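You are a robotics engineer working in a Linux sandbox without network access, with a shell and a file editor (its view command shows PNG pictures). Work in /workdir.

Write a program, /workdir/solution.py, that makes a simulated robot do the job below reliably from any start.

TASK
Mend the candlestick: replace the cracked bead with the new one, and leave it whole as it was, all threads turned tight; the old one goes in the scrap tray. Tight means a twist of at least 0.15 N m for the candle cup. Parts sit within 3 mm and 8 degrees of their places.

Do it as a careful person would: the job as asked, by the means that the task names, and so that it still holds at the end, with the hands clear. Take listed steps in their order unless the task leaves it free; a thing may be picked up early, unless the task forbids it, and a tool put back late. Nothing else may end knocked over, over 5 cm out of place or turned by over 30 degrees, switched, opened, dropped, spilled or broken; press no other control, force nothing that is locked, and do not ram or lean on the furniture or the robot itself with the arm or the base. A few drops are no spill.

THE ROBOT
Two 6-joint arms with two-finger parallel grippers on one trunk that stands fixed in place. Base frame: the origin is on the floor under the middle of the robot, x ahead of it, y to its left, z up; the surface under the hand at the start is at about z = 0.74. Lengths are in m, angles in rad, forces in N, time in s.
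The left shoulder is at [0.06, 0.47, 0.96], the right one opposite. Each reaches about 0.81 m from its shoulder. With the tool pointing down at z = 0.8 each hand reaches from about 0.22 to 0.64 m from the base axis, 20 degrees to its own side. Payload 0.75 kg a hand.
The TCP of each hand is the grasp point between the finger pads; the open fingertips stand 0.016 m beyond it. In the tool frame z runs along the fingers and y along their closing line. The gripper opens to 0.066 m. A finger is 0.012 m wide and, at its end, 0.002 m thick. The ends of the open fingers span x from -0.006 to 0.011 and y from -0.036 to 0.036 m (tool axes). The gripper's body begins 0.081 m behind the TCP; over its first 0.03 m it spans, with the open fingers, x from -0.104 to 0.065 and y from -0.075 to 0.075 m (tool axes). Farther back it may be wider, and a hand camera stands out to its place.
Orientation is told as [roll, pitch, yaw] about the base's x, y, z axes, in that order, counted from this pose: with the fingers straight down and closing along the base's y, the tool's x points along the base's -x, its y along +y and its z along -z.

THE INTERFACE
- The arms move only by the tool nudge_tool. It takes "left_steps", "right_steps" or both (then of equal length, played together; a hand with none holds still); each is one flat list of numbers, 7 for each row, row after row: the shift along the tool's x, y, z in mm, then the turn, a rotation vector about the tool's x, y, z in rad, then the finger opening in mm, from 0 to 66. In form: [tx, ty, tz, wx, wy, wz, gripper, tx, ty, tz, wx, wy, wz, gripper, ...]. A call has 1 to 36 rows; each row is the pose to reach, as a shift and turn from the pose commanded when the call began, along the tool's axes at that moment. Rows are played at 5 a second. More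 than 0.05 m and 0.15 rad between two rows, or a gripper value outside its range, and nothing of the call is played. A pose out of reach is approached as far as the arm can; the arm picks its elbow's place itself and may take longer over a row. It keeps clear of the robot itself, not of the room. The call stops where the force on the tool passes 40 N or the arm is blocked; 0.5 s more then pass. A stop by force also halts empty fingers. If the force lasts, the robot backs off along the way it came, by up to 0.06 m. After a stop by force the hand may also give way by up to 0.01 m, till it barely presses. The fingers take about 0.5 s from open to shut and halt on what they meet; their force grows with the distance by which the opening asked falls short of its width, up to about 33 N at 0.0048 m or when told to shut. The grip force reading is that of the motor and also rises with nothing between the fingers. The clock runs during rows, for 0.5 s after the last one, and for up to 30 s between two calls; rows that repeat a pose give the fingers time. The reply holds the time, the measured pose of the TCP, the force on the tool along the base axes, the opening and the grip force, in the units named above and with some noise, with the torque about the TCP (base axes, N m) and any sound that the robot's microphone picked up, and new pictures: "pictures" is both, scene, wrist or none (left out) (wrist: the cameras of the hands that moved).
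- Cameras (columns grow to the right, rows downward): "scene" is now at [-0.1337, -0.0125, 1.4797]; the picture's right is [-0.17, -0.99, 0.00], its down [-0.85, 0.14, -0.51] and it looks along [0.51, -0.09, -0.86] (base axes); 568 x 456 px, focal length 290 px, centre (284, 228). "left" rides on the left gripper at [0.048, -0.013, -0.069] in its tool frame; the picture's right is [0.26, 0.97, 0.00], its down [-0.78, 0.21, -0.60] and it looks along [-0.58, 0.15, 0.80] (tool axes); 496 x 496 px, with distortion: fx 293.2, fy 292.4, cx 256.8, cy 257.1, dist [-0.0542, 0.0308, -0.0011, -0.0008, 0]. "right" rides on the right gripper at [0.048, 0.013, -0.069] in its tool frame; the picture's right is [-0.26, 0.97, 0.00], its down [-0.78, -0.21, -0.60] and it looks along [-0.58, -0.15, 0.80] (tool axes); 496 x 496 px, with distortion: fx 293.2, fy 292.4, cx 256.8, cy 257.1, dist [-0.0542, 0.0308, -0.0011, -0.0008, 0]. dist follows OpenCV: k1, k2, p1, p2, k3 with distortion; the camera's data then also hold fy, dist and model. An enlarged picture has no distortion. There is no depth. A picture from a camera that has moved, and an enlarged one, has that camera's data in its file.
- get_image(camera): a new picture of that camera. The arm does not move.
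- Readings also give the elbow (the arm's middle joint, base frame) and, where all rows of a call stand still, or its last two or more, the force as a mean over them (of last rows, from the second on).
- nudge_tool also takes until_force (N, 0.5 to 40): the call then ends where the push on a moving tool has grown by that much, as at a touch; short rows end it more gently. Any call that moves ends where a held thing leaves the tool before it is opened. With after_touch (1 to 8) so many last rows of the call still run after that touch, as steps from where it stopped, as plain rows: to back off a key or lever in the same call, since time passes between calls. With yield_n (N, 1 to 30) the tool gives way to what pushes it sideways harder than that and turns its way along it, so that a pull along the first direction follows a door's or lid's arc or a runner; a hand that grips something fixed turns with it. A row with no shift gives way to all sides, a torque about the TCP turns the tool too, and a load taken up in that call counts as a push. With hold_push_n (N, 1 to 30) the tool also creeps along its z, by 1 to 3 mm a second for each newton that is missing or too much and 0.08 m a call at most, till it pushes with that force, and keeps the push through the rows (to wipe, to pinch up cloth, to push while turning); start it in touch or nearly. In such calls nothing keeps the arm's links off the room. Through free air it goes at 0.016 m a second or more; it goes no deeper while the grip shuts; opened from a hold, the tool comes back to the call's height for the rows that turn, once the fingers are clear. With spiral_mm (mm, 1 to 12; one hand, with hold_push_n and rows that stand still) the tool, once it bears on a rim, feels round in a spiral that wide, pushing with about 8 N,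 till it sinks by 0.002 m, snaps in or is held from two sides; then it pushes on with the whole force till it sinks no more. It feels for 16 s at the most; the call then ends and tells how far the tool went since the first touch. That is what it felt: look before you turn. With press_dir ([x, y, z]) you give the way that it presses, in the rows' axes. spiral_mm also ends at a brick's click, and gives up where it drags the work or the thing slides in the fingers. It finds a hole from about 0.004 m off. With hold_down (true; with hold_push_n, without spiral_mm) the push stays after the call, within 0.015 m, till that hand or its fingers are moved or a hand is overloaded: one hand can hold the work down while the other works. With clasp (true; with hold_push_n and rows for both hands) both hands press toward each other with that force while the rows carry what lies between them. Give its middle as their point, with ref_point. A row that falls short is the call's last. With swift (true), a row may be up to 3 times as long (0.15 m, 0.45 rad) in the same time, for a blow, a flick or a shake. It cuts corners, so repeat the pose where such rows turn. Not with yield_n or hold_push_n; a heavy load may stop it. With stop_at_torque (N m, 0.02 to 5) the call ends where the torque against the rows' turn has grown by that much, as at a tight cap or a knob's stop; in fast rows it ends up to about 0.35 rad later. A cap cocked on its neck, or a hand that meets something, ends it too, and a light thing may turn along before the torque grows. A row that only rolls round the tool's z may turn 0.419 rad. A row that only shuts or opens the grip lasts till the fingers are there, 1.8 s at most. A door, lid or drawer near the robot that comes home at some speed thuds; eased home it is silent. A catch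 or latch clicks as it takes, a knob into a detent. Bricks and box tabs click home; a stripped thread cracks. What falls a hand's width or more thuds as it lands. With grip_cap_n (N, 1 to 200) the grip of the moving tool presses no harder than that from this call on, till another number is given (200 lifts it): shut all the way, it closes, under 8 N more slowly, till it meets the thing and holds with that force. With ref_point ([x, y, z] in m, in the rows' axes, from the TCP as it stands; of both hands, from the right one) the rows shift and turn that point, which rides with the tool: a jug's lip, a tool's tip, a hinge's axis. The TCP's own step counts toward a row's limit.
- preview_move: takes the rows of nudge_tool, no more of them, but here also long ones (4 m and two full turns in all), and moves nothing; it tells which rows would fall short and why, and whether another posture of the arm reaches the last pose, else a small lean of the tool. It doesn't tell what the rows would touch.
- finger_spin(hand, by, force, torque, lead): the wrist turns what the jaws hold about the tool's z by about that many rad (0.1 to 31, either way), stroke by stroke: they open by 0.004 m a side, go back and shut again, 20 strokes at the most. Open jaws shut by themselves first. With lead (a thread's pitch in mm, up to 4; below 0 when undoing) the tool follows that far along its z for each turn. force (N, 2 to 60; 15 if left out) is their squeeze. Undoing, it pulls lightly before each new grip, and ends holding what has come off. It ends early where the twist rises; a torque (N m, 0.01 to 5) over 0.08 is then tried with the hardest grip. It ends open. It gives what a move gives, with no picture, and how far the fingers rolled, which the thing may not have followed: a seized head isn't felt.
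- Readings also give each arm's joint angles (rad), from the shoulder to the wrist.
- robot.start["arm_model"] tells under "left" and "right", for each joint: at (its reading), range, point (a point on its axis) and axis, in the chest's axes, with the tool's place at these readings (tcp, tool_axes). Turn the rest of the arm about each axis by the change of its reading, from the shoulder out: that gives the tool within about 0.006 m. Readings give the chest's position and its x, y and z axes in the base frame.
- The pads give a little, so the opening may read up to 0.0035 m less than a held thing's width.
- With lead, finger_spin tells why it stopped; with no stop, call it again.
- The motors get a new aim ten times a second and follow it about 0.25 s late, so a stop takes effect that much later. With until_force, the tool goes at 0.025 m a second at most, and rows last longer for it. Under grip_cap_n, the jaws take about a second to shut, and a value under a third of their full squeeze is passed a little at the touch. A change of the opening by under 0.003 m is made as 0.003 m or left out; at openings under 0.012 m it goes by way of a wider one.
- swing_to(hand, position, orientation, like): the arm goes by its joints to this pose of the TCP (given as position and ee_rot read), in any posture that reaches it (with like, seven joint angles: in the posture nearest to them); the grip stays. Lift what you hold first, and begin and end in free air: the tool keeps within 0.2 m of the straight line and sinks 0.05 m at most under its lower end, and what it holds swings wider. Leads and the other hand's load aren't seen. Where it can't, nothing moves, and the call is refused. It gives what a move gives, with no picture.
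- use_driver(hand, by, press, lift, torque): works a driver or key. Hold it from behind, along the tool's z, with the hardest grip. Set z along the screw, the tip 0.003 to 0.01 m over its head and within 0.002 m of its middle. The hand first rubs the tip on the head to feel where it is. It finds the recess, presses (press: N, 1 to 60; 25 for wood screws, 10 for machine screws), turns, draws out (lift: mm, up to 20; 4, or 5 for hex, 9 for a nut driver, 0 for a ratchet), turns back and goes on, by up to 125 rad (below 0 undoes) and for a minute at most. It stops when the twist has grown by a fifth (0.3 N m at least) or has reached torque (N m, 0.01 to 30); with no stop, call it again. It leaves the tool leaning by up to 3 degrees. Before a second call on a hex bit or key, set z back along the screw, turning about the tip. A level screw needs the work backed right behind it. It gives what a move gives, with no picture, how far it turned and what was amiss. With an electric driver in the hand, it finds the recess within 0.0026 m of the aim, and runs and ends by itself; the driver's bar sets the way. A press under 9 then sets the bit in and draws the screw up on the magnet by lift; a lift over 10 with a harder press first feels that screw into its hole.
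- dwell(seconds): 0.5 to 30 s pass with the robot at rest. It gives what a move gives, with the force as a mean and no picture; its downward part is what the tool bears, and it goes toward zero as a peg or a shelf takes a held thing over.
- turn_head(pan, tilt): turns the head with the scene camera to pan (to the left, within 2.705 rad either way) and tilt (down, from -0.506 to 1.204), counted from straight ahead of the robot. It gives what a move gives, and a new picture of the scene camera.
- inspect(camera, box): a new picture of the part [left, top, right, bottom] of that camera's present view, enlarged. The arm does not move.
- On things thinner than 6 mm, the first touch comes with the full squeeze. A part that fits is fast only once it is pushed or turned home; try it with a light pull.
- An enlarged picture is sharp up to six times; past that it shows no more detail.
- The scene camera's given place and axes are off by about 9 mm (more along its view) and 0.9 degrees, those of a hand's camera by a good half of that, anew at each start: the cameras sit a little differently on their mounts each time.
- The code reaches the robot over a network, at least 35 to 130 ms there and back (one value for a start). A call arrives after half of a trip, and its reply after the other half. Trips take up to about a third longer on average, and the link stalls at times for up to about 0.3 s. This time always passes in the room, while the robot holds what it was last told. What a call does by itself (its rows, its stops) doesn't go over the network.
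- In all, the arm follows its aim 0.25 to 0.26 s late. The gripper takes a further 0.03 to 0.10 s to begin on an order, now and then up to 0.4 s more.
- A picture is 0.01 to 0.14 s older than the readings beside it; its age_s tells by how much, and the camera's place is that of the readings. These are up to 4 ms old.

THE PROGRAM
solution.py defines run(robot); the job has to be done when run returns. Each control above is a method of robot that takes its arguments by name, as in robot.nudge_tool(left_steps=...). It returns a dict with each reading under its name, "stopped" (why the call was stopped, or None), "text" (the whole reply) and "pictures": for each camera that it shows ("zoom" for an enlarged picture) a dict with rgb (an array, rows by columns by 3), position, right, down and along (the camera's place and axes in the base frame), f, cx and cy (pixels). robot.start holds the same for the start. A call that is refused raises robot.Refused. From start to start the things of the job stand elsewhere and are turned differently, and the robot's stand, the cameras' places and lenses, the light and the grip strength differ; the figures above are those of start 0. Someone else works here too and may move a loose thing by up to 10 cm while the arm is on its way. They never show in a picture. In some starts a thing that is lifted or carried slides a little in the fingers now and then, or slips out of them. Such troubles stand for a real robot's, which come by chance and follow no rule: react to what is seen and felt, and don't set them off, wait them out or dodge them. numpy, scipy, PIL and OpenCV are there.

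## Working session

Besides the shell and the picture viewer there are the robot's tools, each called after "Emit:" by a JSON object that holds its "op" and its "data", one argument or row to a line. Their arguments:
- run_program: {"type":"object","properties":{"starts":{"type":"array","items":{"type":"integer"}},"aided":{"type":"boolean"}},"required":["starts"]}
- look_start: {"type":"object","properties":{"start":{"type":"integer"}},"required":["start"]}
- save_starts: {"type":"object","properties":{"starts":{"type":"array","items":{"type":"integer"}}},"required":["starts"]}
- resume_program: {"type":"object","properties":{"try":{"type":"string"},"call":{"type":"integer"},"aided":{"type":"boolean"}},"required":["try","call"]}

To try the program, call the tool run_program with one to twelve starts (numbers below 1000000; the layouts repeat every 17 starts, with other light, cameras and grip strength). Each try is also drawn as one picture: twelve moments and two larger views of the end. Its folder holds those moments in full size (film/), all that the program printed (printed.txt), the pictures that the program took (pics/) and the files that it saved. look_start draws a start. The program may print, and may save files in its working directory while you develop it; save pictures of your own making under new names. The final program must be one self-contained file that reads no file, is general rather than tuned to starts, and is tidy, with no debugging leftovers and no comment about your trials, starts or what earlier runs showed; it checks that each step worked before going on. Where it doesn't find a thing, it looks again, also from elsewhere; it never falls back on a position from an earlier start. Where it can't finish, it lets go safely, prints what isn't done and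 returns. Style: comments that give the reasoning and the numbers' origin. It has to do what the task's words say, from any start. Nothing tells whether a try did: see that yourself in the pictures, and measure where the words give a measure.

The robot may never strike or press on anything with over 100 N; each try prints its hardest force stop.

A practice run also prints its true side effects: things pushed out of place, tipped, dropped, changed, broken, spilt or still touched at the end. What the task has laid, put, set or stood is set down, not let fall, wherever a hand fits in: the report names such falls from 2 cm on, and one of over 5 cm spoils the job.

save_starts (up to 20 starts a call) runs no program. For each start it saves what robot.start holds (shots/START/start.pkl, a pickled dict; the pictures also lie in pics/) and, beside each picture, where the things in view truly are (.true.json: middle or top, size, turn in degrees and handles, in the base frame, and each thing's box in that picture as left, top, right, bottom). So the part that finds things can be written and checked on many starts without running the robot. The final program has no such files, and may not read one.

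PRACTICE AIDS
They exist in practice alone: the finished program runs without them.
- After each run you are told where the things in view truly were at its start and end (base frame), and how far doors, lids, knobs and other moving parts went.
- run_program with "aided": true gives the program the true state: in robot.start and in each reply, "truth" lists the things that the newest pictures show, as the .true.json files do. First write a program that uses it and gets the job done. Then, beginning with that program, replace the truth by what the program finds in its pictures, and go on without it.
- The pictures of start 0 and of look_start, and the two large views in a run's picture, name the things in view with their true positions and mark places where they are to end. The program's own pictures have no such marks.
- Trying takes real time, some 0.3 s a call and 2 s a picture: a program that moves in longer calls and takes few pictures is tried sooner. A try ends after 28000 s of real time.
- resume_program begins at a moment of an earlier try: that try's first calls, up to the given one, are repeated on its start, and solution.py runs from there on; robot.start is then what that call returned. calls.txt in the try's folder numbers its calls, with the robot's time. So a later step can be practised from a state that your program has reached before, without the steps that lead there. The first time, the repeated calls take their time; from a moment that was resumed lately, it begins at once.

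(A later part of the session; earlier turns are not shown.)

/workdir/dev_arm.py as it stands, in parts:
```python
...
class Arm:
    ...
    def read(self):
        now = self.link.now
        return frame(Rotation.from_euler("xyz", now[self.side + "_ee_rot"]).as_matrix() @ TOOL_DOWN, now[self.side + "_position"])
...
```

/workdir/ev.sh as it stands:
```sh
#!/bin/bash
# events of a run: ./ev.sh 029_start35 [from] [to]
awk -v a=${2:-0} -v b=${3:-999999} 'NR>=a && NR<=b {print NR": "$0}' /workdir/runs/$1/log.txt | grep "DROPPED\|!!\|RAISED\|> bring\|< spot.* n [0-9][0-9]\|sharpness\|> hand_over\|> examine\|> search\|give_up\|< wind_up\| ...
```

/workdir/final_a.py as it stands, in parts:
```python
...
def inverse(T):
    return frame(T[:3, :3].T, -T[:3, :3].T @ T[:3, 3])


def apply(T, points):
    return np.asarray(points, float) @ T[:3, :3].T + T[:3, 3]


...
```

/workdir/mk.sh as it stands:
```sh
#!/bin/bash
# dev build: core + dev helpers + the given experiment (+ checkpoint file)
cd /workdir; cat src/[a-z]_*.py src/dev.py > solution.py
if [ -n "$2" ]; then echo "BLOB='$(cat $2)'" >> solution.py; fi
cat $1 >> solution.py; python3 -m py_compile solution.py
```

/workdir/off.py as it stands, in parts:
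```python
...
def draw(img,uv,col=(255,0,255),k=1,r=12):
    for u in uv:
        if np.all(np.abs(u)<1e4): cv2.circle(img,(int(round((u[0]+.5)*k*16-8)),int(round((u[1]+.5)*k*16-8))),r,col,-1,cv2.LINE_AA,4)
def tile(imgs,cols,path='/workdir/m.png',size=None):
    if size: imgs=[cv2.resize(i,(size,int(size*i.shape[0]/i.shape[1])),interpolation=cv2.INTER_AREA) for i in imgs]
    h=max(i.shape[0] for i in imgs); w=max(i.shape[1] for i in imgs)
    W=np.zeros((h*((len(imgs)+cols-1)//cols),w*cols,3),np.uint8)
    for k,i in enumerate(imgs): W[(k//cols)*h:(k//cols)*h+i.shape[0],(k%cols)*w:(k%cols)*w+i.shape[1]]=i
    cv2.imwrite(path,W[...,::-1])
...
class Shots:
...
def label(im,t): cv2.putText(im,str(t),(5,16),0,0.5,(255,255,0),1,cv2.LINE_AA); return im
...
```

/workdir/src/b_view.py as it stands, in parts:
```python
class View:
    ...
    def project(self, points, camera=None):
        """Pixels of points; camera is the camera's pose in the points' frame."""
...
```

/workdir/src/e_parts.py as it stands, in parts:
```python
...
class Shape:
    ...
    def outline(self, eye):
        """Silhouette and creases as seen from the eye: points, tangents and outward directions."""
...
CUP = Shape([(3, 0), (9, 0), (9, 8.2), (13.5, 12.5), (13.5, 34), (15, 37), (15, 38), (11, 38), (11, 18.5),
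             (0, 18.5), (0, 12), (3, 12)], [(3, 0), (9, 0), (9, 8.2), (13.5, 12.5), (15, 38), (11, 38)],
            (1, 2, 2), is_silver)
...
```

```bash
cd /workdir && for s in 928 7; do echo "== $s"; cat runs/051_start$s/printed.txt; grep -n "LAYING\|FLIPS\|SHORT\|KEPT\|GAVE\|RAISED\|!!\|> hand_over\|Error" runs/051_start$s/log.txt | sed 's/  */ /g; s/; the commanded.*//' | cut -c1-200; tail -14 runs/051_start$s/log.txt | sed 's/  */ /g' | cut -c1-170; done
```

```text
== 928
49:LAYING 1.9346408833237536
70:FLIPS 0 [-0.54 -0.84 -0.04]
109:FLIPS 0 [ 0. 0. -1.]
112: !! call 75 nudge_tool None ["right hand out of reach, approached as far as the arm can: row 9 (row 9: the arm would meet the robot's body; short by 0.004 m and 0.0 rad)"]
113: < move RAISED Setback: the right arm stopped short (out of reach)
114:SHORT the right arm stopped short (out of reach)
146:KEPT on the bench [0. 0. 1.]
161: !! call 103 nudge_tool stopped in row 2 (right hand): the force on the tool changed by as much as was asked
168:GAVE UP lost
 < look shot 35 board False fingers 2 tcp [ -69.4 -120.8 19.6] gap 0.0464 | foot [ 0. 0. 56.] y-90.0 t0 | cup [ 0. 0. 121.] y-90.0 t0 | pan [ 0. 0. 103.] y-90.0 t0 | crac
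 < sight new bead on the bench mid [ -72.6 -122.4 11.9] off [-0.3 -0.4 -0.7] foot [ 0. -0. 0.]
 < grip (0, 15) F [-1.0, -0.8, -0.5] gap 0.031 gf 12.4
 < move r #102 to [ -69.1 -120.8 59.8] miss 0.5 -0.2 0.004 F [2.3, 2.1, -1.9] gap 0.031 gf 12.5
 > give_up () #102 t=238.2 r=316
 !! call 103 nudge_tool stopped in row 2 (right hand): the force on the tool changed by as much as was asked; the commanded pose now lies on the row's line, as far along 
 < grip (47.0,) F [0.0, -0.7, -0.2] gap 0.047 gf 0.1
 > recover (right) #104 t=242.5 r=323
 < grip (47.0,) F [-0.3, -0.6, -0.9] gap 0.047 gf 0.0
 < move r #106 to [ -63.8 -116.6 70. ] miss 2.5 -0.9 0.011 F [-1.2, -0.5, -2.3] gap 0.047 gf 0.0
 > release_foot () #106 t=246.6 r=326
 < travel r #108 to [-146.2 -357.9 248. ] miss 1.6 1.9 0.012 F [2.7, 1.4, 0.3] gap 0.047 gf 0.0 twist -0.28 q [ 0.29 -0.42 2.18 0.01 1.32 0.3 ]
GAVE UP lost
END 108 252.0 real 331 cpu 62
== 7
38: < sight RAISED Setback: it isn't where it was
39: < pick RAISED Setback: it isn't where it was
57:FLIPS 0 [0. 0. 1.]
69:LAYING 1.9556833166131191
90:FLIPS 0 [-0.61 -0.79 0.02]
109: > hand_over (left, new bead) #68 t=148.5 r=194
157:FLIPS 1 [ 0. 0. -1.]
159: !! call 103 nudge_tool None ["right hand out of reach, approached as far as the arm can: row 10 (row 10: the arm would meet the robot's body; short by 0.006 m and 0.0 rad)"]
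160: < move RAISED Setback: the right arm stopped short (out of reach)
161:SHORT the right arm stopped short (out of reach)
196:KEPT on the bench [0. 0. 1.]
210: !! call 133 nudge_tool stopped in row 2 (right hand): the force on the tool changed by as much as was asked
217:GAVE UP lost
 < look shot 44 board True fingers 1 tcp [ -50.2 -142. 19.2] gap 0.0464 | foot [ 0. 0. 56.] y-90.0 t0 | cup [ 0. 0. 121.] y-90.0 t0 | pan [ 0. 0. 103.] y-90.0 t0 | collar
 < sight new bead on the bench mid [ -52.4 -144. 12.8] off [-0. -0.3 -0.2] foot [-0. 0. 0.]
 < grip (0, 15) F [-1.2, -0.6, 0.2] gap 0.0304 gf 12.2
 < move r #132 to [ -49.4 -142. 59. ] miss 1.6 1.3 0.008 F [2.1, 2.0, -2.1] gap 0.0294 gf 12.5
 > give_up () #132 t=271.9 r=371
 !! call 133 nudge_tool stopped in row 2 (right hand): the force on the tool changed by as much as was asked; the commanded pose now lies on the row's line, as far along 
 < grip (47.0,) F [-1.2, -0.4, -0.2] gap 0.0464 gf 0.0
 > recover (right) #134 t=275.3 r=377
 < grip (47.0,) F [-0.9, -1.3, -1.0] gap 0.0464 gf 0.0
 < move r #136 to [ -47.6 -139.8 70. ] miss 0.3 -0.6 0.003 F [0.0, 0.5, -2.5] gap 0.0464 gf 0.0
 > release_foot () #136 t=278.6 r=380
 < travel r #138 to [ -44. -306.7 248. ] miss 1.0 2.0 0.010 F [-1.2, 0.6, -1.0] gap 0.0464 gf 0.1 twist -0.28 q [ 0.29 -0.38 2.15 0.01 1.38 0.29]
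GAVE UP lost
END 138 283.1 real 384 cpu 50
```

```bash
cd /workdir && cp -r src src_v9 && ./mk.sh xs.py
```

```text
(no output)
```

Emit:
{"op": "run_program", "data": {
  "starts": [61,77,84,90],
  "aided": true
}}

```text
start 61: the program ran to its end; ended at 492 s after 214 calls; force stops 0; side effects: none; picture: runs/052_start61/film.png
truly, at the start (base frame, m): silver stem middle [0.43, -0.048, 0.791], turned -90.0 degrees; gilt collar middle [0.43, -0.048, 0.81], turned -90.0 degrees; new bead middle [0.544, 0.083, 0.765], turned 160.0 degrees; drip pan middle [0.43, -0.048, 0.855], turned -90.0 degrees; candle cup middle [0.43, -0.048, 0.873], turned -90.0 degrees; cracked bead middle [0.43, -0.048, 0.828], turned -90.0 degrees; candle scrap top [0.49, -0.228, 0.756], turned -90.0 degrees; candlestick foot middle [0.43, -0.048, 0.808], turned -90.0 degrees; repair board middle [0.43, -0.048, 0.75], turned -90.0 degrees; scrap tray middle [0.49, -0.228, 0.766], turned -90.0 degrees
truly, at the end (base frame, m): silver stem middle [0.43, -0.049, 0.791], turned -90.0 degrees; gilt collar middle [0.431, -0.049, 0.81], turned -90.0 degrees; new bead middle [0.669, 0.036, 0.755], turned -136.0 degrees; gilt collar middle [0.355, -0.172, 0.756], turned -108.0 degrees; drip pan middle [0.393, -0.019, 0.765], turned 110.0 degrees; candle cup middle [0.395, -0.109, 0.771], turned -66.0 degrees; cracked bead middle [0.491, -0.226, 0.771], turned -90.0 degrees; candle scrap top [0.49, -0.232, 0.756], turned -90.0 degrees; scrap tray middle [0.49, -0.232, 0.766], turned -90.0 degrees; candlestick foot middle [0.43, -0.049, 0.808], turned -90.0 degrees
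Stopped, because no hand gets at the new bead. Not done: the candle cup isn't on the rod; the drip pan isn't on the rod; the upper collar isn't on the rod; the new bead isn't on the rod; the cup isn't turned tight.

start 77: the program ran to its end; ended at 985 s after 195 calls; force stops 0; side effects: none; picture: runs/052_start77/film.png
truly, at the start (base frame, m): silver stem middle [0.33, -0.098, 0.791], turned -90.0 degrees; gilt collar middle [0.33, -0.098, 0.81], turned -90.0 degrees; new bead middle [0.302, 0.018, 0.765], turned -12.0 degrees; drip pan middle [0.33, -0.098, 0.855], turned -90.0 degrees; candle cup middle [0.33, -0.098, 0.873], turned -90.0 degrees; cracked bead middle [0.33, -0.098, 0.828], turned -90.0 degrees; candle scrap top [0.39, -0.278, 0.756], turned -90.0 degrees; scrap tray middle [0.39, -0.278, 0.766], turned -90.0 degrees; candlestick foot middle [0.33, -0.098, 0.808], turned -90.0 degrees; repair board middle [0.33, -0.098, 0.75], turned -90.0 degrees; candlestick leaflet middle [0.684, -0.162, 0.873], turned -95.0 degrees
truly, at the end (base frame, m): silver stem middle [0.33, -0.098, 0.791], turned -90.0 degrees; gilt collar middle [0.33, -0.098, 0.81], turned -90.0 degrees; new bead middle [0.302, 0.018, 0.765], turned -12.0 degrees; gilt collar middle [0.331, -0.098, 0.845], turned -90.0 degrees; drip pan middle [0.33, -0.098, 0.855], turned -90.0 degrees; cracked bead middle [0.33, -0.098, 0.828], turned -90.0 degrees; candle scrap top [0.39, -0.278, 0.756], turned -90.0 degrees; scrap tray middle [0.39, -0.278, 0.766], turned -90.0 degrees; candlestick foot middle [0.33, -0.097, 0.808], turned -90.0 degrees; repair board middle [0.33, -0.098, 0.75], turned -90.0 degrees
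Stopped, because the candle cup isn't to be found. Not done: the candle cup isn't on the rod; the cracked bead isn't in the tray; the new bead isn't on the rod; the cup isn't turned tight.

start 84: the program ran to its end; ended at 1251 s after 783 calls; force stops 0; side effects: none; picture: runs/052_start84/film.png
truly, at the start (base frame, m): silver stem middle [0.38, -0.148, 0.791], turned -90.0 degrees; gilt collar middle [0.38, -0.148, 0.81], turned -90.0 degrees; new bead middle [0.355, 0.049, 0.765], turned -90.0 degrees; drip pan middle [0.38, -0.148, 0.855], turned -90.0 degrees; candle cup middle [0.38, -0.148, 0.873], turned -90.0 degrees; cracked bead middle [0.38, -0.148, 0.828], turned -90.0 degrees; candle scrap top [0.44, -0.328, 0.756], turned -90.0 degrees; candlestick foot middle [0.38, -0.148, 0.808], turned -90.0 degrees; repair board middle [0.38, -0.148, 0.75], turned -90.0 degrees; scrap tray middle [0.44, -0.328, 0.766], turned -90.0 degrees; candlestick leaflet middle [0.716, -0.122, 0.873], turned -75.0 degrees
truly, at the end (base frame, m): silver stem middle [0.379, -0.15, 0.791], turned -96.0 degrees; gilt collar middle [0.379, -0.15, 0.81], turned -97.0 degrees; new bead middle [0.379, -0.15, 0.828], turned 17.0 degrees; drip pan middle [0.379, -0.15, 0.855], turned -86.0 degrees; candle cup middle [0.38, -0.15, 0.873], turned -98.0 degrees; cracked bead middle [0.439, -0.327, 0.769], turned 48.0 degrees; candle scrap top [0.44, -0.329, 0.756], turned -90.0 degrees; scrap tray middle [0.44, -0.329, 0.766], turned -90.0 degrees; candlestick foot middle [0.38, -0.15, 0.808], turned -95.0 degrees; repair board middle [0.38, -0.149, 0.75], turned -90.0 degrees
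The candlestick is mended, and the cracked bead lies in the scrap tray.

start 90: the program ran to its end; ended at 1106 s after 445 calls; force stops 0; side effects: none; picture: runs/052_start90/film.png
truly, at the start (base frame, m): silver stem middle [0.43, -0.048, 0.791], turned -90.0 degrees; gilt collar middle [0.43, -0.048, 0.81], turned -90.0 degrees; new bead middle [0.401, 0.081, 0.765], turned -102.0 degrees; drip pan middle [0.43, -0.048, 0.855], turned -90.0 degrees; candle cup middle [0.43, -0.048, 0.873], turned -90.0 degrees; cracked bead middle [0.43, -0.048, 0.828], turned -90.0 degrees; candle scrap top [0.49, -0.228, 0.756], turned -90.0 degrees; candlestick foot middle [0.43, -0.048, 0.808], turned -90.0 degrees; repair board middle [0.43, -0.048, 0.75], turned -90.0 degrees; scrap tray middle [0.49, -0.228, 0.766], turned -90.0 degrees
truly, at the end (base frame, m): silver stem middle [0.43, -0.048, 0.791], turned -90.0 degrees; gilt collar middle [0.43, -0.048, 0.81], turned -90.0 degrees; new bead middle [0.43, -0.048, 0.828], turned -156.0 degrees; drip pan middle [0.43, -0.048, 0.855], turned -48.0 degrees; candle cup middle [0.374, -0.117, 0.766], turned -111.0 degrees; cracked bead middle [0.49, -0.227, 0.769], turned -145.0 degrees; candle scrap top [0.49, -0.228, 0.756], turned -90.0 degrees; scrap tray middle [0.49, -0.228, 0.766], turned -90.0 degrees; candlestick foot middle [0.429, -0.048, 0.808], turned -90.0 degrees
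Stopped, because the candle cup doesn't get on the rod: it isn't where it was. Not done: the candle cup isn't on the rod; the cracked bead isn't in the tray; the cup isn't turned tight.
```

```bash
cd /workdir; for s in 61 77; do echo "== $s"; ./ev.sh 052_start$s | tail -32; done
```

```text
== 61
150: < spot candle cup r 0.15 n 34 mid [-35.4 -61.6 18.9] axis [0. 0. 1.]  [1.61 1.61 1.61 1.61] cpu 9.9
152: > examine (candle cup) #102
156: < spot candle cup r 0.03 n 34 mid [-35.2 -61.4 19.2] axis [0. 0. 1.]  [1.57 1.05 1.02 0.95] cpu 4.6
158: > bring (drip pan, on the bench) #105
181: DROPPED drip pan [-36.8 -60.4 145.5]
186: > search (drip pan) #118
190: < spot drip pan r 0.15 n 14 mid [-37.3 29.2 13.1] axis [ 0.21 -0.2 -0.96]  [1.55 1.53 1.53 1.52] cpu 4.2
192: > examine (drip pan) #120
196: < spot drip pan r 0.03 n 14 mid [-37.6 28.4 14.2] axis [ 0.22 -0.21 -0.95]  [1.29 1.28 1.27 1.27] cpu 4.8
198: < sharpness 0.00
200: > bring (upper collar, on the bench) #124
238: > bring (cracked bead, in the tray) #144
260: !! call 156 nudge_tool None ['heard: thud']
262: DROPPED cracked bead [ 16.9 -40.6 142.2]
267: > search (cracked bead) #158
271: < spot cracked bead r 0.15 n 34 mid [ 60. -99. 9.3] axis [0.74 0.66 0.13]  [1.72 1.71 1.71 1.71] cpu 1.6
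273: > examine (cracked bead) #160
277: < spot cracked bead r 0.03 n 34 mid [ 54.6 -95.5 14. ] axis [0.78 0.63 0.02]  [1.66 1.65 1.65 1.65] cpu 3.8
281: < spot cracked bead r 0.03 n 34 mid [ 54.2 -95.6 13.4] axis [0.77 0.64 0.03]  [1.56 1.54 1.54 1.54] cpu 3.6
313: > examine (cracked bead) #185
317: < spot cracked bead r 0.03 n 34 mid [ 61.6 -176.9 17.5] axis [ 1. -0.02 0.03]  [1.46 1.46 1.45 1.45] cpu 3.2
319: > bring (new bead, on the rod) #188
339: !! call 200 nudge_tool None ['heard: thud']
341: DROPPED new bead [ 41.3 47.2 133.5]
346: > search (new bead) #202
350: < spot new bead r 0.15 n 34 none  []
354: < spot new bead r 0.4 n 34 mid [243. 84.1 3.2] axis [-0.51 -0.01 0.86]  [1.59 1.59 1.57 1.57] cpu 1.8
356: > examine (new bead) #207
360: < spot new bead r 0.03 n 34 mid [241.4 83.4 1.5] axis [-0.3 0. 0.95]  [1.65 1.65 1.65 1.65] cpu 4.1
363: < bring RAISED Trouble: no hand gets at the new bead
364: > give_up () #211
371: END 214 492.0 real 914 cpu 104
== 77
223: < spot candle cup r 0.03 n 34 none  [0.52 0.5 0.36 0.35] cpu 8.3
224: < spot candle cup r 0.11 n 34 none  [0.98 0.97 0.96 0.96] cpu 10.8
228: < spot candle cup r 0.03 n 34 none  [0.57 0.57 0.56 0.56] cpu 9.6
229: < spot candle cup r 0.11 n 34 none  [0.71 0.69 0.56 0.5 ] cpu 9.7
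230: < examine RAISED Setback: it isn't where it seemed to be
233: > search (candle cup) #147
237: < spot candle cup r 0.15 n 34 none  [0.78 0.76 0.76 0.75] cpu 10.3
241: < spot candle cup r 0.4 n 34 none  [0.79 0.79 0.78 0.77] cpu 54.3
245: < spot candle cup r 0.2 n 34 none  [1.01 0.98 0.97 0.97] cpu 10.9
248: < spot candle cup r 0.2 n 34 none  [0.79 0.78 0.67 0.66] cpu 10.6
252: < spot candle cup r 0.2 n 34 none  [0.85 0.85 0.85 0.82] cpu 13.6
255: < spot candle cup r 0.2 n 34 none  [0.55 0.54 0.53 0.49] cpu 3.5
260: < spot candle cup r 0.2 n 34 none  [0.87 0.86 0.78 0.76] cpu 22.0
264: < spot candle cup r 0.2 n 34 none  [0.89 0.86 0.86 0.83] cpu 11.3
268: < spot candle cup r 0.2 n 34 none  [0.26 0.26 0.26 0.25] cpu 14.3
272: < spot candle cup r 0.2 n 34 none  [0.96 0.95 0.95 0.93] cpu 2.4
273: < search RAISED Setback: it is nowhere else, so it may be where it seemed to be after all
276: > search (candle cup) #170
280: < spot candle cup r 0.15 n 34 none  [0.79 0.78 0.78 0.76] cpu 14.3
284: < spot candle cup r 0.4 n 34 none  [0.8 0.8 0.79 0.79] cpu 58.6
288: < spot candle cup r 0.2 n 34 none  [1.09 1.09 1.08 1.07] cpu 10.0
291: < spot candle cup r 0.2 n 34 none  [0.43 0.43 0.43 0.43] cpu 10.8
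295: < spot candle cup r 0.2 n 34 none  [0.87 0.87 0.85 0.81] cpu 11.4
298: < spot candle cup r 0.2 n 34 none  [0.56 0.52 0.51 0.5 ] cpu 2.8
303: < spot candle cup r 0.2 n 34 none  [0.88 0.83 0.8 0.8 ] cpu 23.4
307: < spot candle cup r 0.2 n 34 none  [1.07 1. 0.95 0.95] cpu 10.2
311: < spot candle cup r 0.2 n 34 none  [0.27 0.27 0.26 0.26] cpu 14.2
315: < spot candle cup r 0.2 n 34 none  [0.99 0.98 0.95 0.93] cpu 2.9
316: < search RAISED Trouble: the candle cup isn't to be found
317: < bring RAISED Trouble: the candle cup isn't to be found
318: > give_up () #192
325: END 195 984.5 real 1881 cpu 687
```

```bash
cd /workdir && for s in 90; do echo "== $s"; ./ev.sh 052_start$s | tail -75 | cut -c1-125; done; echo; ./ev.sh 052_start84 | grep "DROPPED\|!!\|RAISED"
```

```text
== 90
422: !! call 253 nudge_tool stopped in row 12 (right hand): the held thing left the tool
427: > search (candle cup) #254
430: < spot candle cup r 0.15 n 34 mid [ -76.3 -121.6 18.7] axis [0. 0. 1.]  [1.62 1.62 1.62 1.61] cpu 3.4
432: > examine (candle cup) #257
436: < spot candle cup r 0.03 n 34 mid [ -75.4 -121.5 18.4] axis [0. 0. 1.]  [1.58 1.58 1.57 1.55] cpu 4.7
454: !! call 270 nudge_tool None ['heard: thud']
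456: DROPPED candle cup [-44.5 -72.3 162.6]
461: > search (candle cup) #272
465: < spot candle cup r 0.15 n 34 none  [0.82 0.8 0.8 0.8 ] cpu 10.3
469: < spot candle cup r 0.4 n 34 mid [-57.4 -69.1 14. ] axis [-0.92 0.39 -0.04]  [1.1 1.1 1.09 1.07] cpu 40.4
471: > examine (candle cup) #277
475: < spot candle cup r 0.03 n 34 mid [-56.3 -69.6 13. ] axis [-0.93 0.36 -0.02]  [1.44 1.44 0.61 0.61] cpu 4.5
487: < sight RAISED Setback: it isn't where it was
492: > search (candle cup) #288
496: < spot candle cup r 0.15 n 34 mid [-54.7 -68.8 12.2] axis [-0.91 0.39 -0.1 ]  [1.24 1.24 1.24 0.93] cpu 7.5
498: > examine (candle cup) #290
502: < spot candle cup r 0.03 n 34 mid [-56.9 -68.8 14.4] axis [-0.94 0.32 0.08]  [1.1 1.06 0.8 0.8 ] cpu 5.5
512: < sight RAISED Setback: it isn't where it was
517: > search (candle cup) #300
521: < spot candle cup r 0.15 n 34 mid [-55.4 -69.3 10.9] axis [-0.93 0.36 -0.03]  [1.21 1.2 1.05 1.04] cpu 9.1
523: > examine (candle cup) #302
527: < spot candle cup r 0.03 n 34 mid [-56.3 -69.5 14.2] axis [-0.93 0.36 -0.01]  [1.22 1.22 0.73 0.71] cpu 5.6
537: < sight RAISED Setback: it isn't where it was
542: > search (candle cup) #312
546: < spot candle cup r 0.15 n 34 mid [-56.7 -69.2 15.4] axis [-0.94 0.34 0.08]  [1.01 0.97 0.97 0.95] cpu 7.7
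548: > examine (candle cup) #314
552: < spot candle cup r 0.03 n 34 mid [-56.2 -69.5 12.9] axis [-0.93 0.36 -0.01]  [1.43 1.41 0.72 0.71] cpu 4.4
563: < sight RAISED Setback: it isn't where it was
568: > search (candle cup) #325
572: < spot candle cup r 0.15 n 34 mid [-54.4 -68.5 11.1] axis [-0.91 0.4 -0.09]  [1.22 1.21 1.2 0.91] cpu 8.0
574: > examine (candle cup) #327
578: < spot candle cup r 0.03 n 34 mid [-56.8 -69.3 14.6] axis [-0.94 0.32 0.08]  [1.09 1.08 0.86 0.81] cpu 5.1
589: < sight RAISED Setback: it isn't where it was
594: > search (candle cup) #338
598: < spot candle cup r 0.15 n 34 mid [-55.8 -69.2 11.8] axis [-0.93 0.36 -0.04]  [1.21 1.2 0.98 0.98] cpu 10.0
600: > examine (candle cup) #340
604: < spot candle cup r 0.03 n 34 mid [-56.4 -69.4 14.2] axis [-0.93 0.36 -0.01]  [1.24 1.24 0.7 0.7 ] cpu 5.8
615: < sight RAISED Setback: it isn't where it was
620: > search (candle cup) #351
624: < spot candle cup r 0.15 n 34 mid [-56.6 -69.9 16.1] axis [-0.94 0.34 0.05]  [1.1 1.09 1.07 1.05] cpu 7.5
626: > examine (candle cup) #353
630: < spot candle cup r 0.03 n 34 mid [-56.3 -69.4 13.3] axis [-0.93 0.36 -0.02]  [1.43 1.42 0.85 0.6 ] cpu 4.9
641: < sight RAISED Setback: it isn't where it was
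646: > search (candle cup) #364
650: < spot candle cup r 0.15 n 34 mid [-54.5 -68.6 11.4] axis [-0.91 0.4 -0.09]  [1.25 1.23 1.23 1.12] cpu 9.2
652: > examine (candle cup) #366
656: < spot candle cup r 0.03 n 34 mid [-56.8 -69.4 14.8] axis [-0.94 0.32 0.09]  [1.04 1.02 0.88 0.85] cpu 5.6
666: < sight RAISED Setback: it isn't where it was
671: > search (candle cup) #376
675: < spot candle cup r 0.15 n 34 mid [-55.7 -69.2 11.6] axis [-0.93 0.36 -0.04]  [1.19 1.19 1.06 1.05] cpu 6.5
677: > examine (candle cup) #378
681: < spot candle cup r 0.03 n 34 mid [-56.3 -69.4 14. ] axis [-0.93 0.36 -0.01]  [1.23 1.23 0.7 0.7 ] cpu 5.4
691: < sight RAISED Setback: it isn't where it was
696: > search (candle cup) #388
700: < spot candle cup r 0.15 n 34 mid [-56.7 -69.9 16.3] axis [-0.94 0.33 0.06]  [1.03 1.01 1.01 1. ] cpu 9.8
702: > examine (candle cup) #390
706: < spot candle cup r 0.03 n 34 mid [-56.4 -69.4 13.1] axis [-0.93 0.36 -0.02]  [1.39 1.39 0.72 0.63] cpu 4.9
717: < sight RAISED Setback: it isn't where it was
722: > search (candle cup) #401
726: < spot candle cup r 0.15 n 34 mid [-54.4 -68.6 11. ] axis [-0.91 0.4 -0.1 ]  [1.16 1.16 1.16 0.95] cpu 8.1
728: > examine (candle cup) #403
732: < spot candle cup r 0.03 n 34 mid [-56.8 -69.4 14.5] axis [-0.94 0.32 0.08]  [1.03 1.03 0.85 0.85] cpu 6.0
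744: < sight RAISED Setback: it isn't where it was
749: > search (candle cup) #415
753: < spot candle cup r 0.15 n 34 mid [-55.1 -69.4 10.9] axis [-0.93 0.36 -0.04]  [1.25 1.23 1.04 1.04] cpu 7.6
755: > examine (candle cup) #417
759: < spot candle cup r 0.03 n 34 mid [-56.3 -69.6 14. ] axis [-0.93 0.36 -0.01]  [1.22 1.21 0.75 0.69] cpu 5.4
770: < sight RAISED Setback: it isn't where it was
775: > search (candle cup) #428
779: < spot candle cup r 0.15 n 34 mid [-56.6 -70.1 16.2] axis [-0.95 0.32 0.06]  [1.08 1.08 1.08 1.07] cpu 7.0
781: > examine (candle cup) #430
785: < spot candle cup r 0.03 n 34 mid [-56.3 -69.4 13.2] axis [-0.93 0.36 -0.02]  [1.43 1.42 0.66 0.66] cpu 4.8
797: < sight RAISED Setback: it isn't where it was
803: > give_up () #442
810: END 445 1105.9 real 1808 cpu 345

163: !! call 110 nudge_tool None ['heard: thud']
165: DROPPED drip pan [-13.8 -59.7 145.4]
246: !! call 152 nudge_tool None ['heard: thud']
248: DROPPED cracked bead [ 33.1 -89.2 147.9]
320: !! call 194 nudge_tool None ['heard: thud']
322: DROPPED new bead [ -5.1 39.1 151.2]
462: DROPPED upper collar [-47.7 -21. 149.9]
546: < thread RAISED Setback: it doesn't go down over the rod
547: < put RAISED Setback: it doesn't go down over the rod
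646: < thread RAISED Setback: it doesn't go down over the rod
647: < put RAISED Setback: it doesn't go down over the rod
702: < thread RAISED Setback: it doesn't go down over the rod
703: < put RAISED Setback: it doesn't go down over the rod
```

```bash
cd /workdir && ./ev.sh 052_start77 | head -22; sed -n 478,491p runs/052_start90/log.txt | sed 's/  */ /g' | cut -c1-220
```

```text
26: > bring (new bead, on the bench) #24
28: > examine (new bead) #24
32: < spot new bead r 0.03 n 34 mid [-28. 116.1 12.7] axis [0. 0. 1.]  [1.69 1.68 1.28 1.27] cpu 4.1
35: > at_foot (unscrew, 8) #28
107: > bring (candle cup, on the bench) #80
128: !! call 91 nudge_tool None ['heard: thud']
130: DROPPED candle cup [-16.4 -46.6 175.1]
135: > search (candle cup) #93
139: < spot candle cup r 0.15 n 34 none  [0.83 0.81 0.75 0.69] cpu 13.9
143: < spot candle cup r 0.4 n 34 none  [0.81 0.79 0.79 0.79] cpu 50.1
147: < spot candle cup r 0.2 n 34 mid [-39. -1. 11.5] axis [ 0.98 -0.19 0.08]  [1.22 1.21 1.18 1.18] cpu 8.9
149: > examine (candle cup) #100
153: < spot candle cup r 0.03 n 34 none  [0.55 0.52 0.51 0.51] cpu 12.4
154: < spot candle cup r 0.11 n 34 none  [0.76 0.72 0.72 0.71] cpu 7.7
158: < spot candle cup r 0.03 n 34 none  [0.62 0.62 0.61 0.59] cpu 11.6
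159: < spot candle cup r 0.11 n 34 none  [0.9 0.89 0.78 0.77] cpu 7.9
163: < spot candle cup r 0.03 n 34 none  [0.54 0.44 0.44 0.43] cpu 9.6
164: < spot candle cup r 0.11 n 34 mid [ 8.8 54.3 20.8] axis [ 0.97 -0.22 0.07]  [1.03 1.01 0.89 0.87] cpu 10.1
169: < spot candle cup r 0.03 n 34 none  [0.58 0.55 0.53 0.51] cpu 6.8
170: < spot candle cup r 0.11 n 34 none  [0.72 0.71 0.64 0.64] cpu 6.1
174: < spot candle cup r 0.03 n 34 none  [0.55 0.53 0.52 0.51] cpu 7.1
175: < spot candle cup r 0.11 n 34 none  [0.82 0.78 0.77 0.74] cpu 5.7
 > pick (right, H[-15.6 0. 24.7]z[ 0.74 0. -0.67], T[-64.9 -66.2 20.8]z[ 0.64 -0.25 -0.73], candle cup) #280 t=592.3 r=1091
 < travel r #281 to [-64.9 -66.2 70.8] miss 0.2 -0.3 0.006 F [0.6, -0.3, -0.6] gap 0.0416 gf 0.1 twist -1.22 q [ 1.17 0.62 1.7 -0.92 1.01 2.09]
 < look shot 83 board True fingers 2 tcp [-66. -66.3 69.6] gap 0.0416 | foot [-1. 0. 56.] y-90.0 t0 | cup [-56. -69. 14.] y-111.0 t90 | pan [ 0. 0. 103.] y-48.0 t0 | cracked [ 60. -179. 17.] y-145.0 t0 | new [ 0. 0. 76.]
 < spot cracked bead r 0.11 n 1 mid [ 130. -225.9 1.4] axis [0. 0. 1.] merits [1.22 1.21 1.21 1.15]
 < sight candle cup on the bench mid [-56.1 -69.5 13. ] off [0.1 0.1 0. ] foot [-0.8 -0.3 0. ]
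 < move r #283 to [-64.8 -66.2 70.8] miss 0.9 -0.3 0.006 F [0.9, 3.3, -2.4] gap 0.0416 gf 0.0
 < move r #284 to [-64.8 -66.2 20.8] miss 0.7 1.4 0.006 F [-0.6, -2.1, 0.3] gap 0.0416 gf 0.1
 < move r #285 to [-64.8 -66.2 20.8] miss 0.9 -1.0 0.006 F [-0.3, -1.3, 0.5] gap 0.0416 gf 0.1
 < look shot 84 board False fingers 2 tcp [-65.2 -66.9 19.8] gap 0.0416 | foot [-1. 0. 56.] y-90.0 t0 | cup [-56. -69. 14.] y-111.0 t90 | pan [ 0. 0. 103.] y-48.0 t0 | cracked [ 60. -179. 17.] y-145.0 t0 | new [ 0. 0. 76
 < sight RAISED Setback: it isn't where it was
 < pick RAISED Setback: it isn't where it was
 > recover (right) #286 t=608.8 r=1109
 < grip (42.0,) F [0.1, -1.2, 0.5] gap 0.0416 gf 0.1
 < move r #288 to [-65.2 -66.9 70. ] miss 0.9 -0.9 0.001 F [1.9, 3.0, -1.7] gap 0.0416 gf 0.2
```

View /workdir/runs/052_start77/film.png

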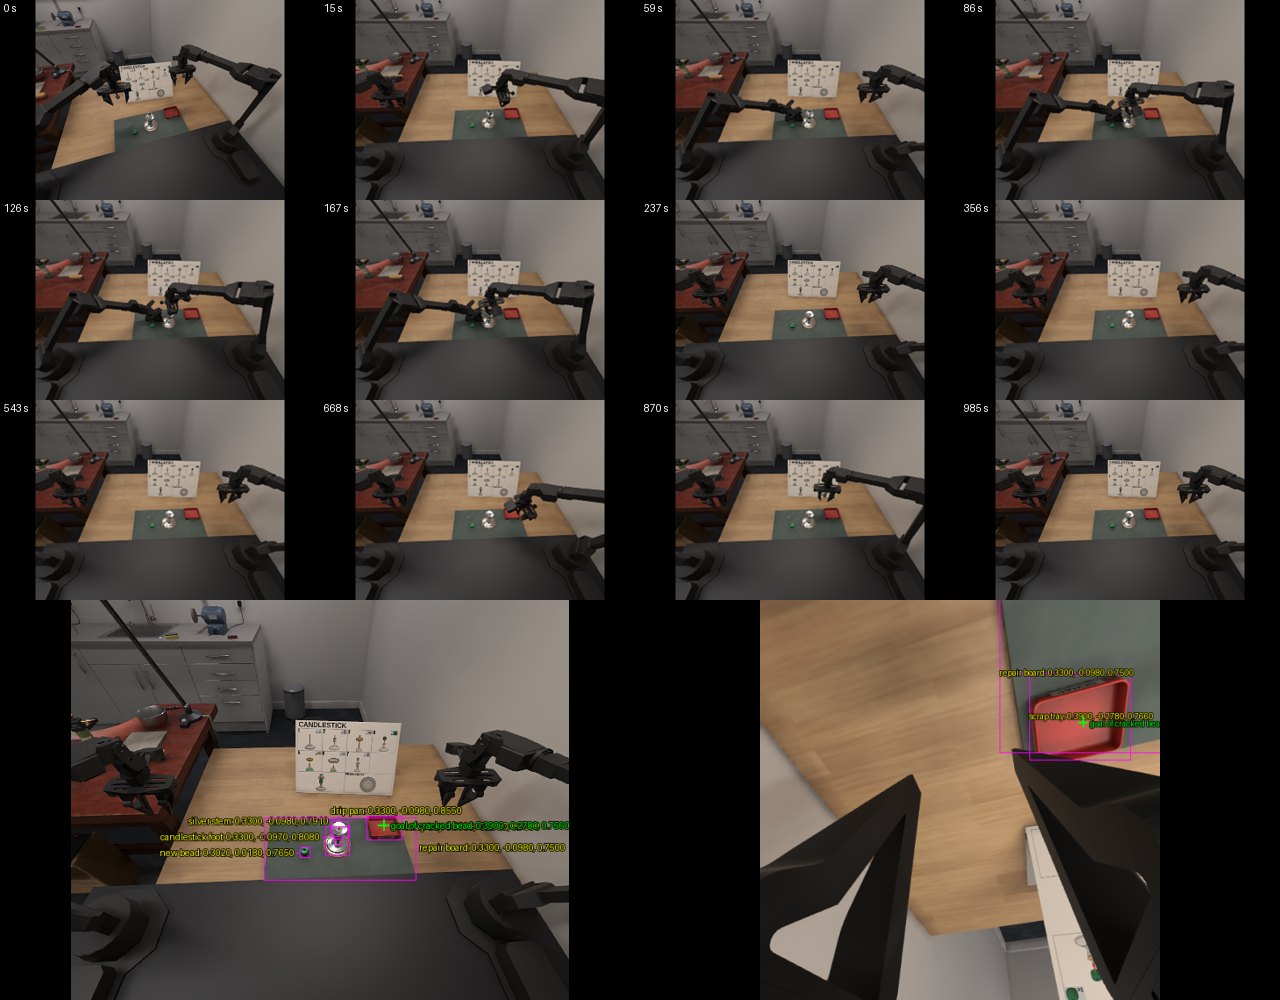

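```bash
cd /workdir && grep -o "shot [0-9]*.*| cup \[[^]]*\] y[-0-9.]* t[0-9]*" runs/052_start77/log.txt | sed 's/board.*| cup/cup/' | tail -5; python3 - <<'EOF'
exec(open('/workdir/off.py').read())
S=Shots('052_start90')
ims=[]
for k in (81,83,84):
    v=S[k]; im=(255*(v.rgb/255)**0.7).astype(np.uint8).copy()
    m=v.meta
    if 'parts' in m:
        T=m['parts']['candle cup'][1]; c=inverse(T)@v.pose; draw(im,v.project(CUP.outline(c[:3,3])[0],c),r=8)
        draw(im,v.project(apply(m['board'],[[.130,-.2259,.0014]])),col=(255,255,0),r=60)
    ims.append(label(im,k))
S=Shots('052_start77')
for k in range(len(S)):
    if 'search' in S.S[k]['tag'] and len(ims)<6:
        v=S[k]; ims.append(label((255*(v.rgb/255)**0.7).astype(np.uint8).copy(),k))
tile(ims,3,size=430)
EOF
```

```text
shot 17 cup [  1.   0. 124.] y-58.0 t0
shot 18 cup [  1.   1. 125.] y-58.0 t0
shot 19 cup [  1.   1. 125.] y-58.0 t0
shot 20 cup [  1.   1. 155.] y-59.0 t0
shot 21 cup [-194. -416.    2.] y71.0 t91
```

View /workdir/m.png

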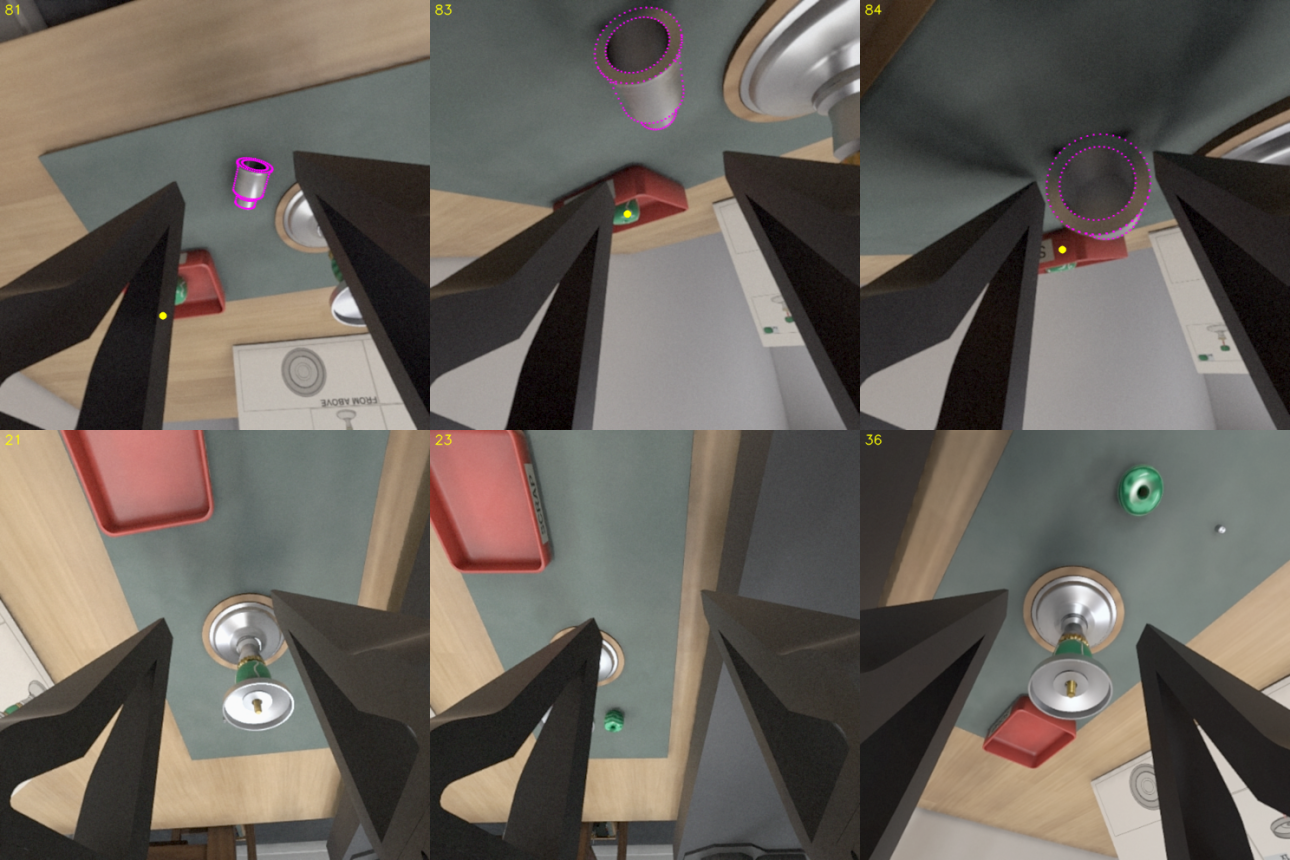

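```bash
cd /workdir && awk 'NR>=462 && NR<=760' runs/052_start84/log.txt | grep "> pick\|> thread\|> set_down\|> hand_over\|see_held\|RAISED\|< sharp\|< sight\|> bring" | grep -v "< put" | sed 's/  */ /g; s/ t=[0-9.]* r=[0-9]*//; s/merits.*//' | cut -c1-150
```

```text
 < thread RAISED Setback: dropped on purpose
 < sharpness 0.67
 > pick (right, H[ 3.4 0. 18.5]z[-0.1 0. -1. ], T[-65.6 -46.6 18.8]z[ 0.1 0. -1. ], upper collar) #287
 < sight upper collar on the bench mid [-67.1 -47.1 4.3] off [ 0.1 -0.5 -0.2] foot [ 0.3 -0.7 0. ]
 < sight upper collar on the bench mid [-66.6 -47.2 4.4] off [ 0.5 -0.2 0. ] foot [ 0.3 -0.7 0. ] cpu 1.3
 < see_held held mid [ 1.6 -0.5 14.8] axis [-0.1 0.001 -0.995] world mid [-66.5 -47.6 43.3] 
 > thread (right, upper collar, T[ 0.3 -0.7 89. ]z[0. 0. 1.]) #295
 < see_held held mid [ 2.5 -0.4 14.9] axis [-0.1 0.001 -0.995] world mid [ -1. -0.9 127.6] 
 < see_held held mid [ 2.6 -0.3 15.3] axis [-0.1 0.001 -0.995] world mid [ 0.4 -0.3 107.6] 
 < see_held held mid [ 2.2 -0.8 15.2] axis [-0.1 0.001 -0.995] world mid [ 0.6 -0.7 94.1] 
 < sight upper collar on the rod mid [-0.1 -0.6 92.1] off [-0.8 0.1 -1.4] foot [ 0.4 -0.7 0. ]
 > bring (drip pan, on the rod) #307
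 > pick (right, H[ 3.3 0. 18.2]z[-0.04 0. -1. ], T[-17.5 -60.4 23.3]z[ 0.07 0.18 -0.98], drip pan) #307
 < sight drip pan on the bench mid [-17.1 -62. 7.8] off [ 0.1 -1. -2.4] foot [ 0.4 -0.7 0. ]
 < sight drip pan on the bench mid [-17.2 -62.4 8. ] off [-0.1 -0.3 0.2] foot [ 0.4 -0.7 0. ]
 < see_held held mid [ 4.2 0.8 13.9] axis [-0.042 -0.002 -0.999] world mid [-18.3 -62.4 46.7] 
 > thread (right, drip pan, T[ 0.4 -0.7 98. ]z[0. 0. 1.]) #315
 < see_held held mid [ 5.4 0.5 11.3] axis [-0.042 -0.002 -0.999] world mid [ -0.9 -3.7 132.3] 
 < see_held held mid [ 5.4 0.5 11.3] axis [-0.042 -0.002 -0.999] world mid [ 1.5 1.3 111.9] 
 < see_held held mid [ 5.4 0.5 11.3] axis [-0.042 -0.002 -0.999] world mid [ 1.8 2.3 107.7] 
 < thread RAISED Setback: it doesn't go down over the rod
 < see_held held mid [6. 0. 6.6] axis [-0.502 0.017 -0.865] world mid [ 1. 1.6 152.6] 
 > set_down (right, drip pan, T[ -59. -211.6 6.4]z[-0.17 0.3 0.94]) #329
 < see_held held mid [6. 1.9 6.9] axis [-0.501 0.017 -0.865] world mid [ -61.7 -209.7 50.3] 
 < see_held held mid [5.9 1.7 6.7] axis [-0.501 0.017 -0.865] world mid [ -61.6 -211.2 16. ] 
 < sharpness 15.47
 > pick (right, H[ 3. 0. 18.]z[ 0. 0. -1.], T[ -56.8 -211.8 18.6]z[ 0. 0. -1.], drip pan) #343
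 < sight drip pan on the bench mid [ -59.8 -211.9 5.6] off [-0.1 0.8 -0.5] foot [ 0.4 -0.7 0. ]
 < sight drip pan on the bench mid [ -59.8 -211.9 5.6] off [ 0. -0. -0.] foot [ 0.4 -0.7 0. ]
 < see_held held mid [ 2.7 -0.3 13. ] axis [ 0. -0.002 -1. ] world mid [ -60. -212. 45.9] 
 > thread (right, drip pan, T[ 0.4 -0.7 98. ]z[0. 0. 1.]) #352
 < see_held held mid [ 2.8 0.1 12.9] axis [ 0.001 -0.002 -1. ] world mid [ 0.3 -1.2 129.5] 
 < see_held held mid [ 3.6 0. 13. ] axis [ 0.001 -0.002 -1. ] world mid [ 0.4 0.1 114. ] 
 < see_held held mid [ 2.3 -0.3 15.1] axis [ 0. -0.002 -1. ] world mid [ 1.1 0.4 102.3] 
 < sight drip pan on the rod mid [ -0.4 -0.3 104.3] off [-1.5 -0.7 0.8] foot [ 0.4 -0.6 0. ]
 > bring (candle cup, on the rod) #364
 > pick (right, H[ 3. 0. 33.]z[ 0. 0. -1.], T[ -73.7 -120.7 32.3]z[ 0. 0. -1.], candle cup) #364
 < sight candle cup on the bench mid [ -75.4 -122.2 18.5] off [ 1.1 -0.6 0.2] foot [ 0.4 -0.6 0. ]
 < sight candle cup on the bench mid [ -75.1 -122.5 18.3] off [ 0.3 -0.3 -0.1] foot [ 0.4 -0.6 0. ]
 < see_held held mid [ 3.3 -0.4 13.7] axis [ 0.002 -0.003 -1. ] world mid [ -76.3 -124. 68. ] 
 > thread (right, candle cup, T[ 0.4 -0.6 102. ]z[0. 0. 1.]) #374
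 < see_held held mid [ 3.5 -0.2 13.7] axis [ 0.003 -0.002 -1. ] world mid [ -0.8 -2. 141.9] 
 < see_held held mid [ 3.7 -0.1 13.2] axis [-0.127 0.002 -0.992] world mid [ 3.7 1.8 130.9] 
 < see_held held mid [ 3.7 -0.4 13. ] axis [-0.234 -0.001 -0.972] world mid [ 3.7 1.7 131.1] 
 < thread RAISED Setback: it doesn't go down over the rod
 < see_held held mid [ 3.5 -0.2 12.5] axis [-0.235 -0.001 -0.972] world mid [ 3.1 0.7 147.2] 
 > set_down (right, candle cup, T[ -73. -123. 0.]z[-0. 0. 1.]) #387
 < see_held held mid [ 2.4 -0.7 12.9] axis [-0.235 -0.001 -0.972] world mid [ -73.1 -124.6 68.8] 
 < see_held held mid [ 2.3 -0.8 12.4] axis [-0.236 -0.001 -0.972] world mid [ -73.7 -122.5 24.6] 
 > pick (right, H[ 3. 0. 33.]z[ 0. 0. -1.], T[ -71.2 -120.9 32.5]z[ 0. 0. -1.], candle cup) #397
 < sight candle cup on the bench mid [ -74. -122. 18.5] off [-0. -0.1 -0. ] foot [ 0.6 -0.5 0. ]
 < sight candle cup on the bench mid [ -73.6 -122.4 18.4] off [ 0.4 -0.4 -0.2] foot [ 0.6 -0.5 0. ]
 < see_held held mid [ 3. -0.4 15. ] axis [ 0.002 -0. -1. ] world mid [ -72.9 -122.6 68.4] 
 > thread (right, candle cup, T[ 0.6 -0.5 102. ]z[0. 0. 1.]) #405
 < see_held held mid [ 3.3 -0.4 15.1] axis [ 0.004 0. -1. ] world mid [ -2.4 -0.6 142.6] 
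 < see_held held mid [ 3.6 -0.3 14.7] axis [-0.141 0.003 -0.99 ] world mid [ 3.6 1.8 130.7] 
 < see_held held mid [ 3.6 -0.3 14.7] axis [-0.141 0.003 -0.99 ] world mid [ 3.3 1.4 130.7] 
 < thread RAISED Setback: it doesn't go down over the rod
 < see_held held mid [ 3.6 -0.3 14.7] axis [-0.141 0.003 -0.99 ] world mid [ 3.1 1.8 144. ] 
 > thread (right, candle cup, T[ 0.5 -0.6 102. ]z[-0. 0. 1.]) #420
 < see_held held mid [ 3.6 -0.3 14.7] axis [-0.141 0.003 -0.99 ] world mid [ 0.3 -1.2 144.6] 
 < see_held held mid [ 3.7 -0. 14. ] axis [-0.14 0.003 -0.99 ] world mid [ 0.1 0.2 125.3] 
 < see_held held mid [ 3.9 -0. 14. ] axis [-0.139 0.004 -0.99 ] world mid [ -0.4 0.1 125.1] 
 < sight candle cup on the rod mid [ -0.7 -0.2 124.9] off [-0.3 -0.3 -0.1] foot [ 0.4 -0.2 0. ]
 < sight candle cup on the rod mid [ -1.1 -2.1 125. ] off [-0.5 -1.9 0.1] foot [-0.1 -1.2 0. ]
 < sight candle cup on the rod mid [ -0.8 -1.5 124.8] off [ 0.3 0.6 -0.1] foot [ 0.3 -0.2 0. ]
 < sight candle cup on the rod mid [ -0.8 -1.6 125.2] off [ 0. -0.2 0.3] foot [-0. -0.3 0. ]
```

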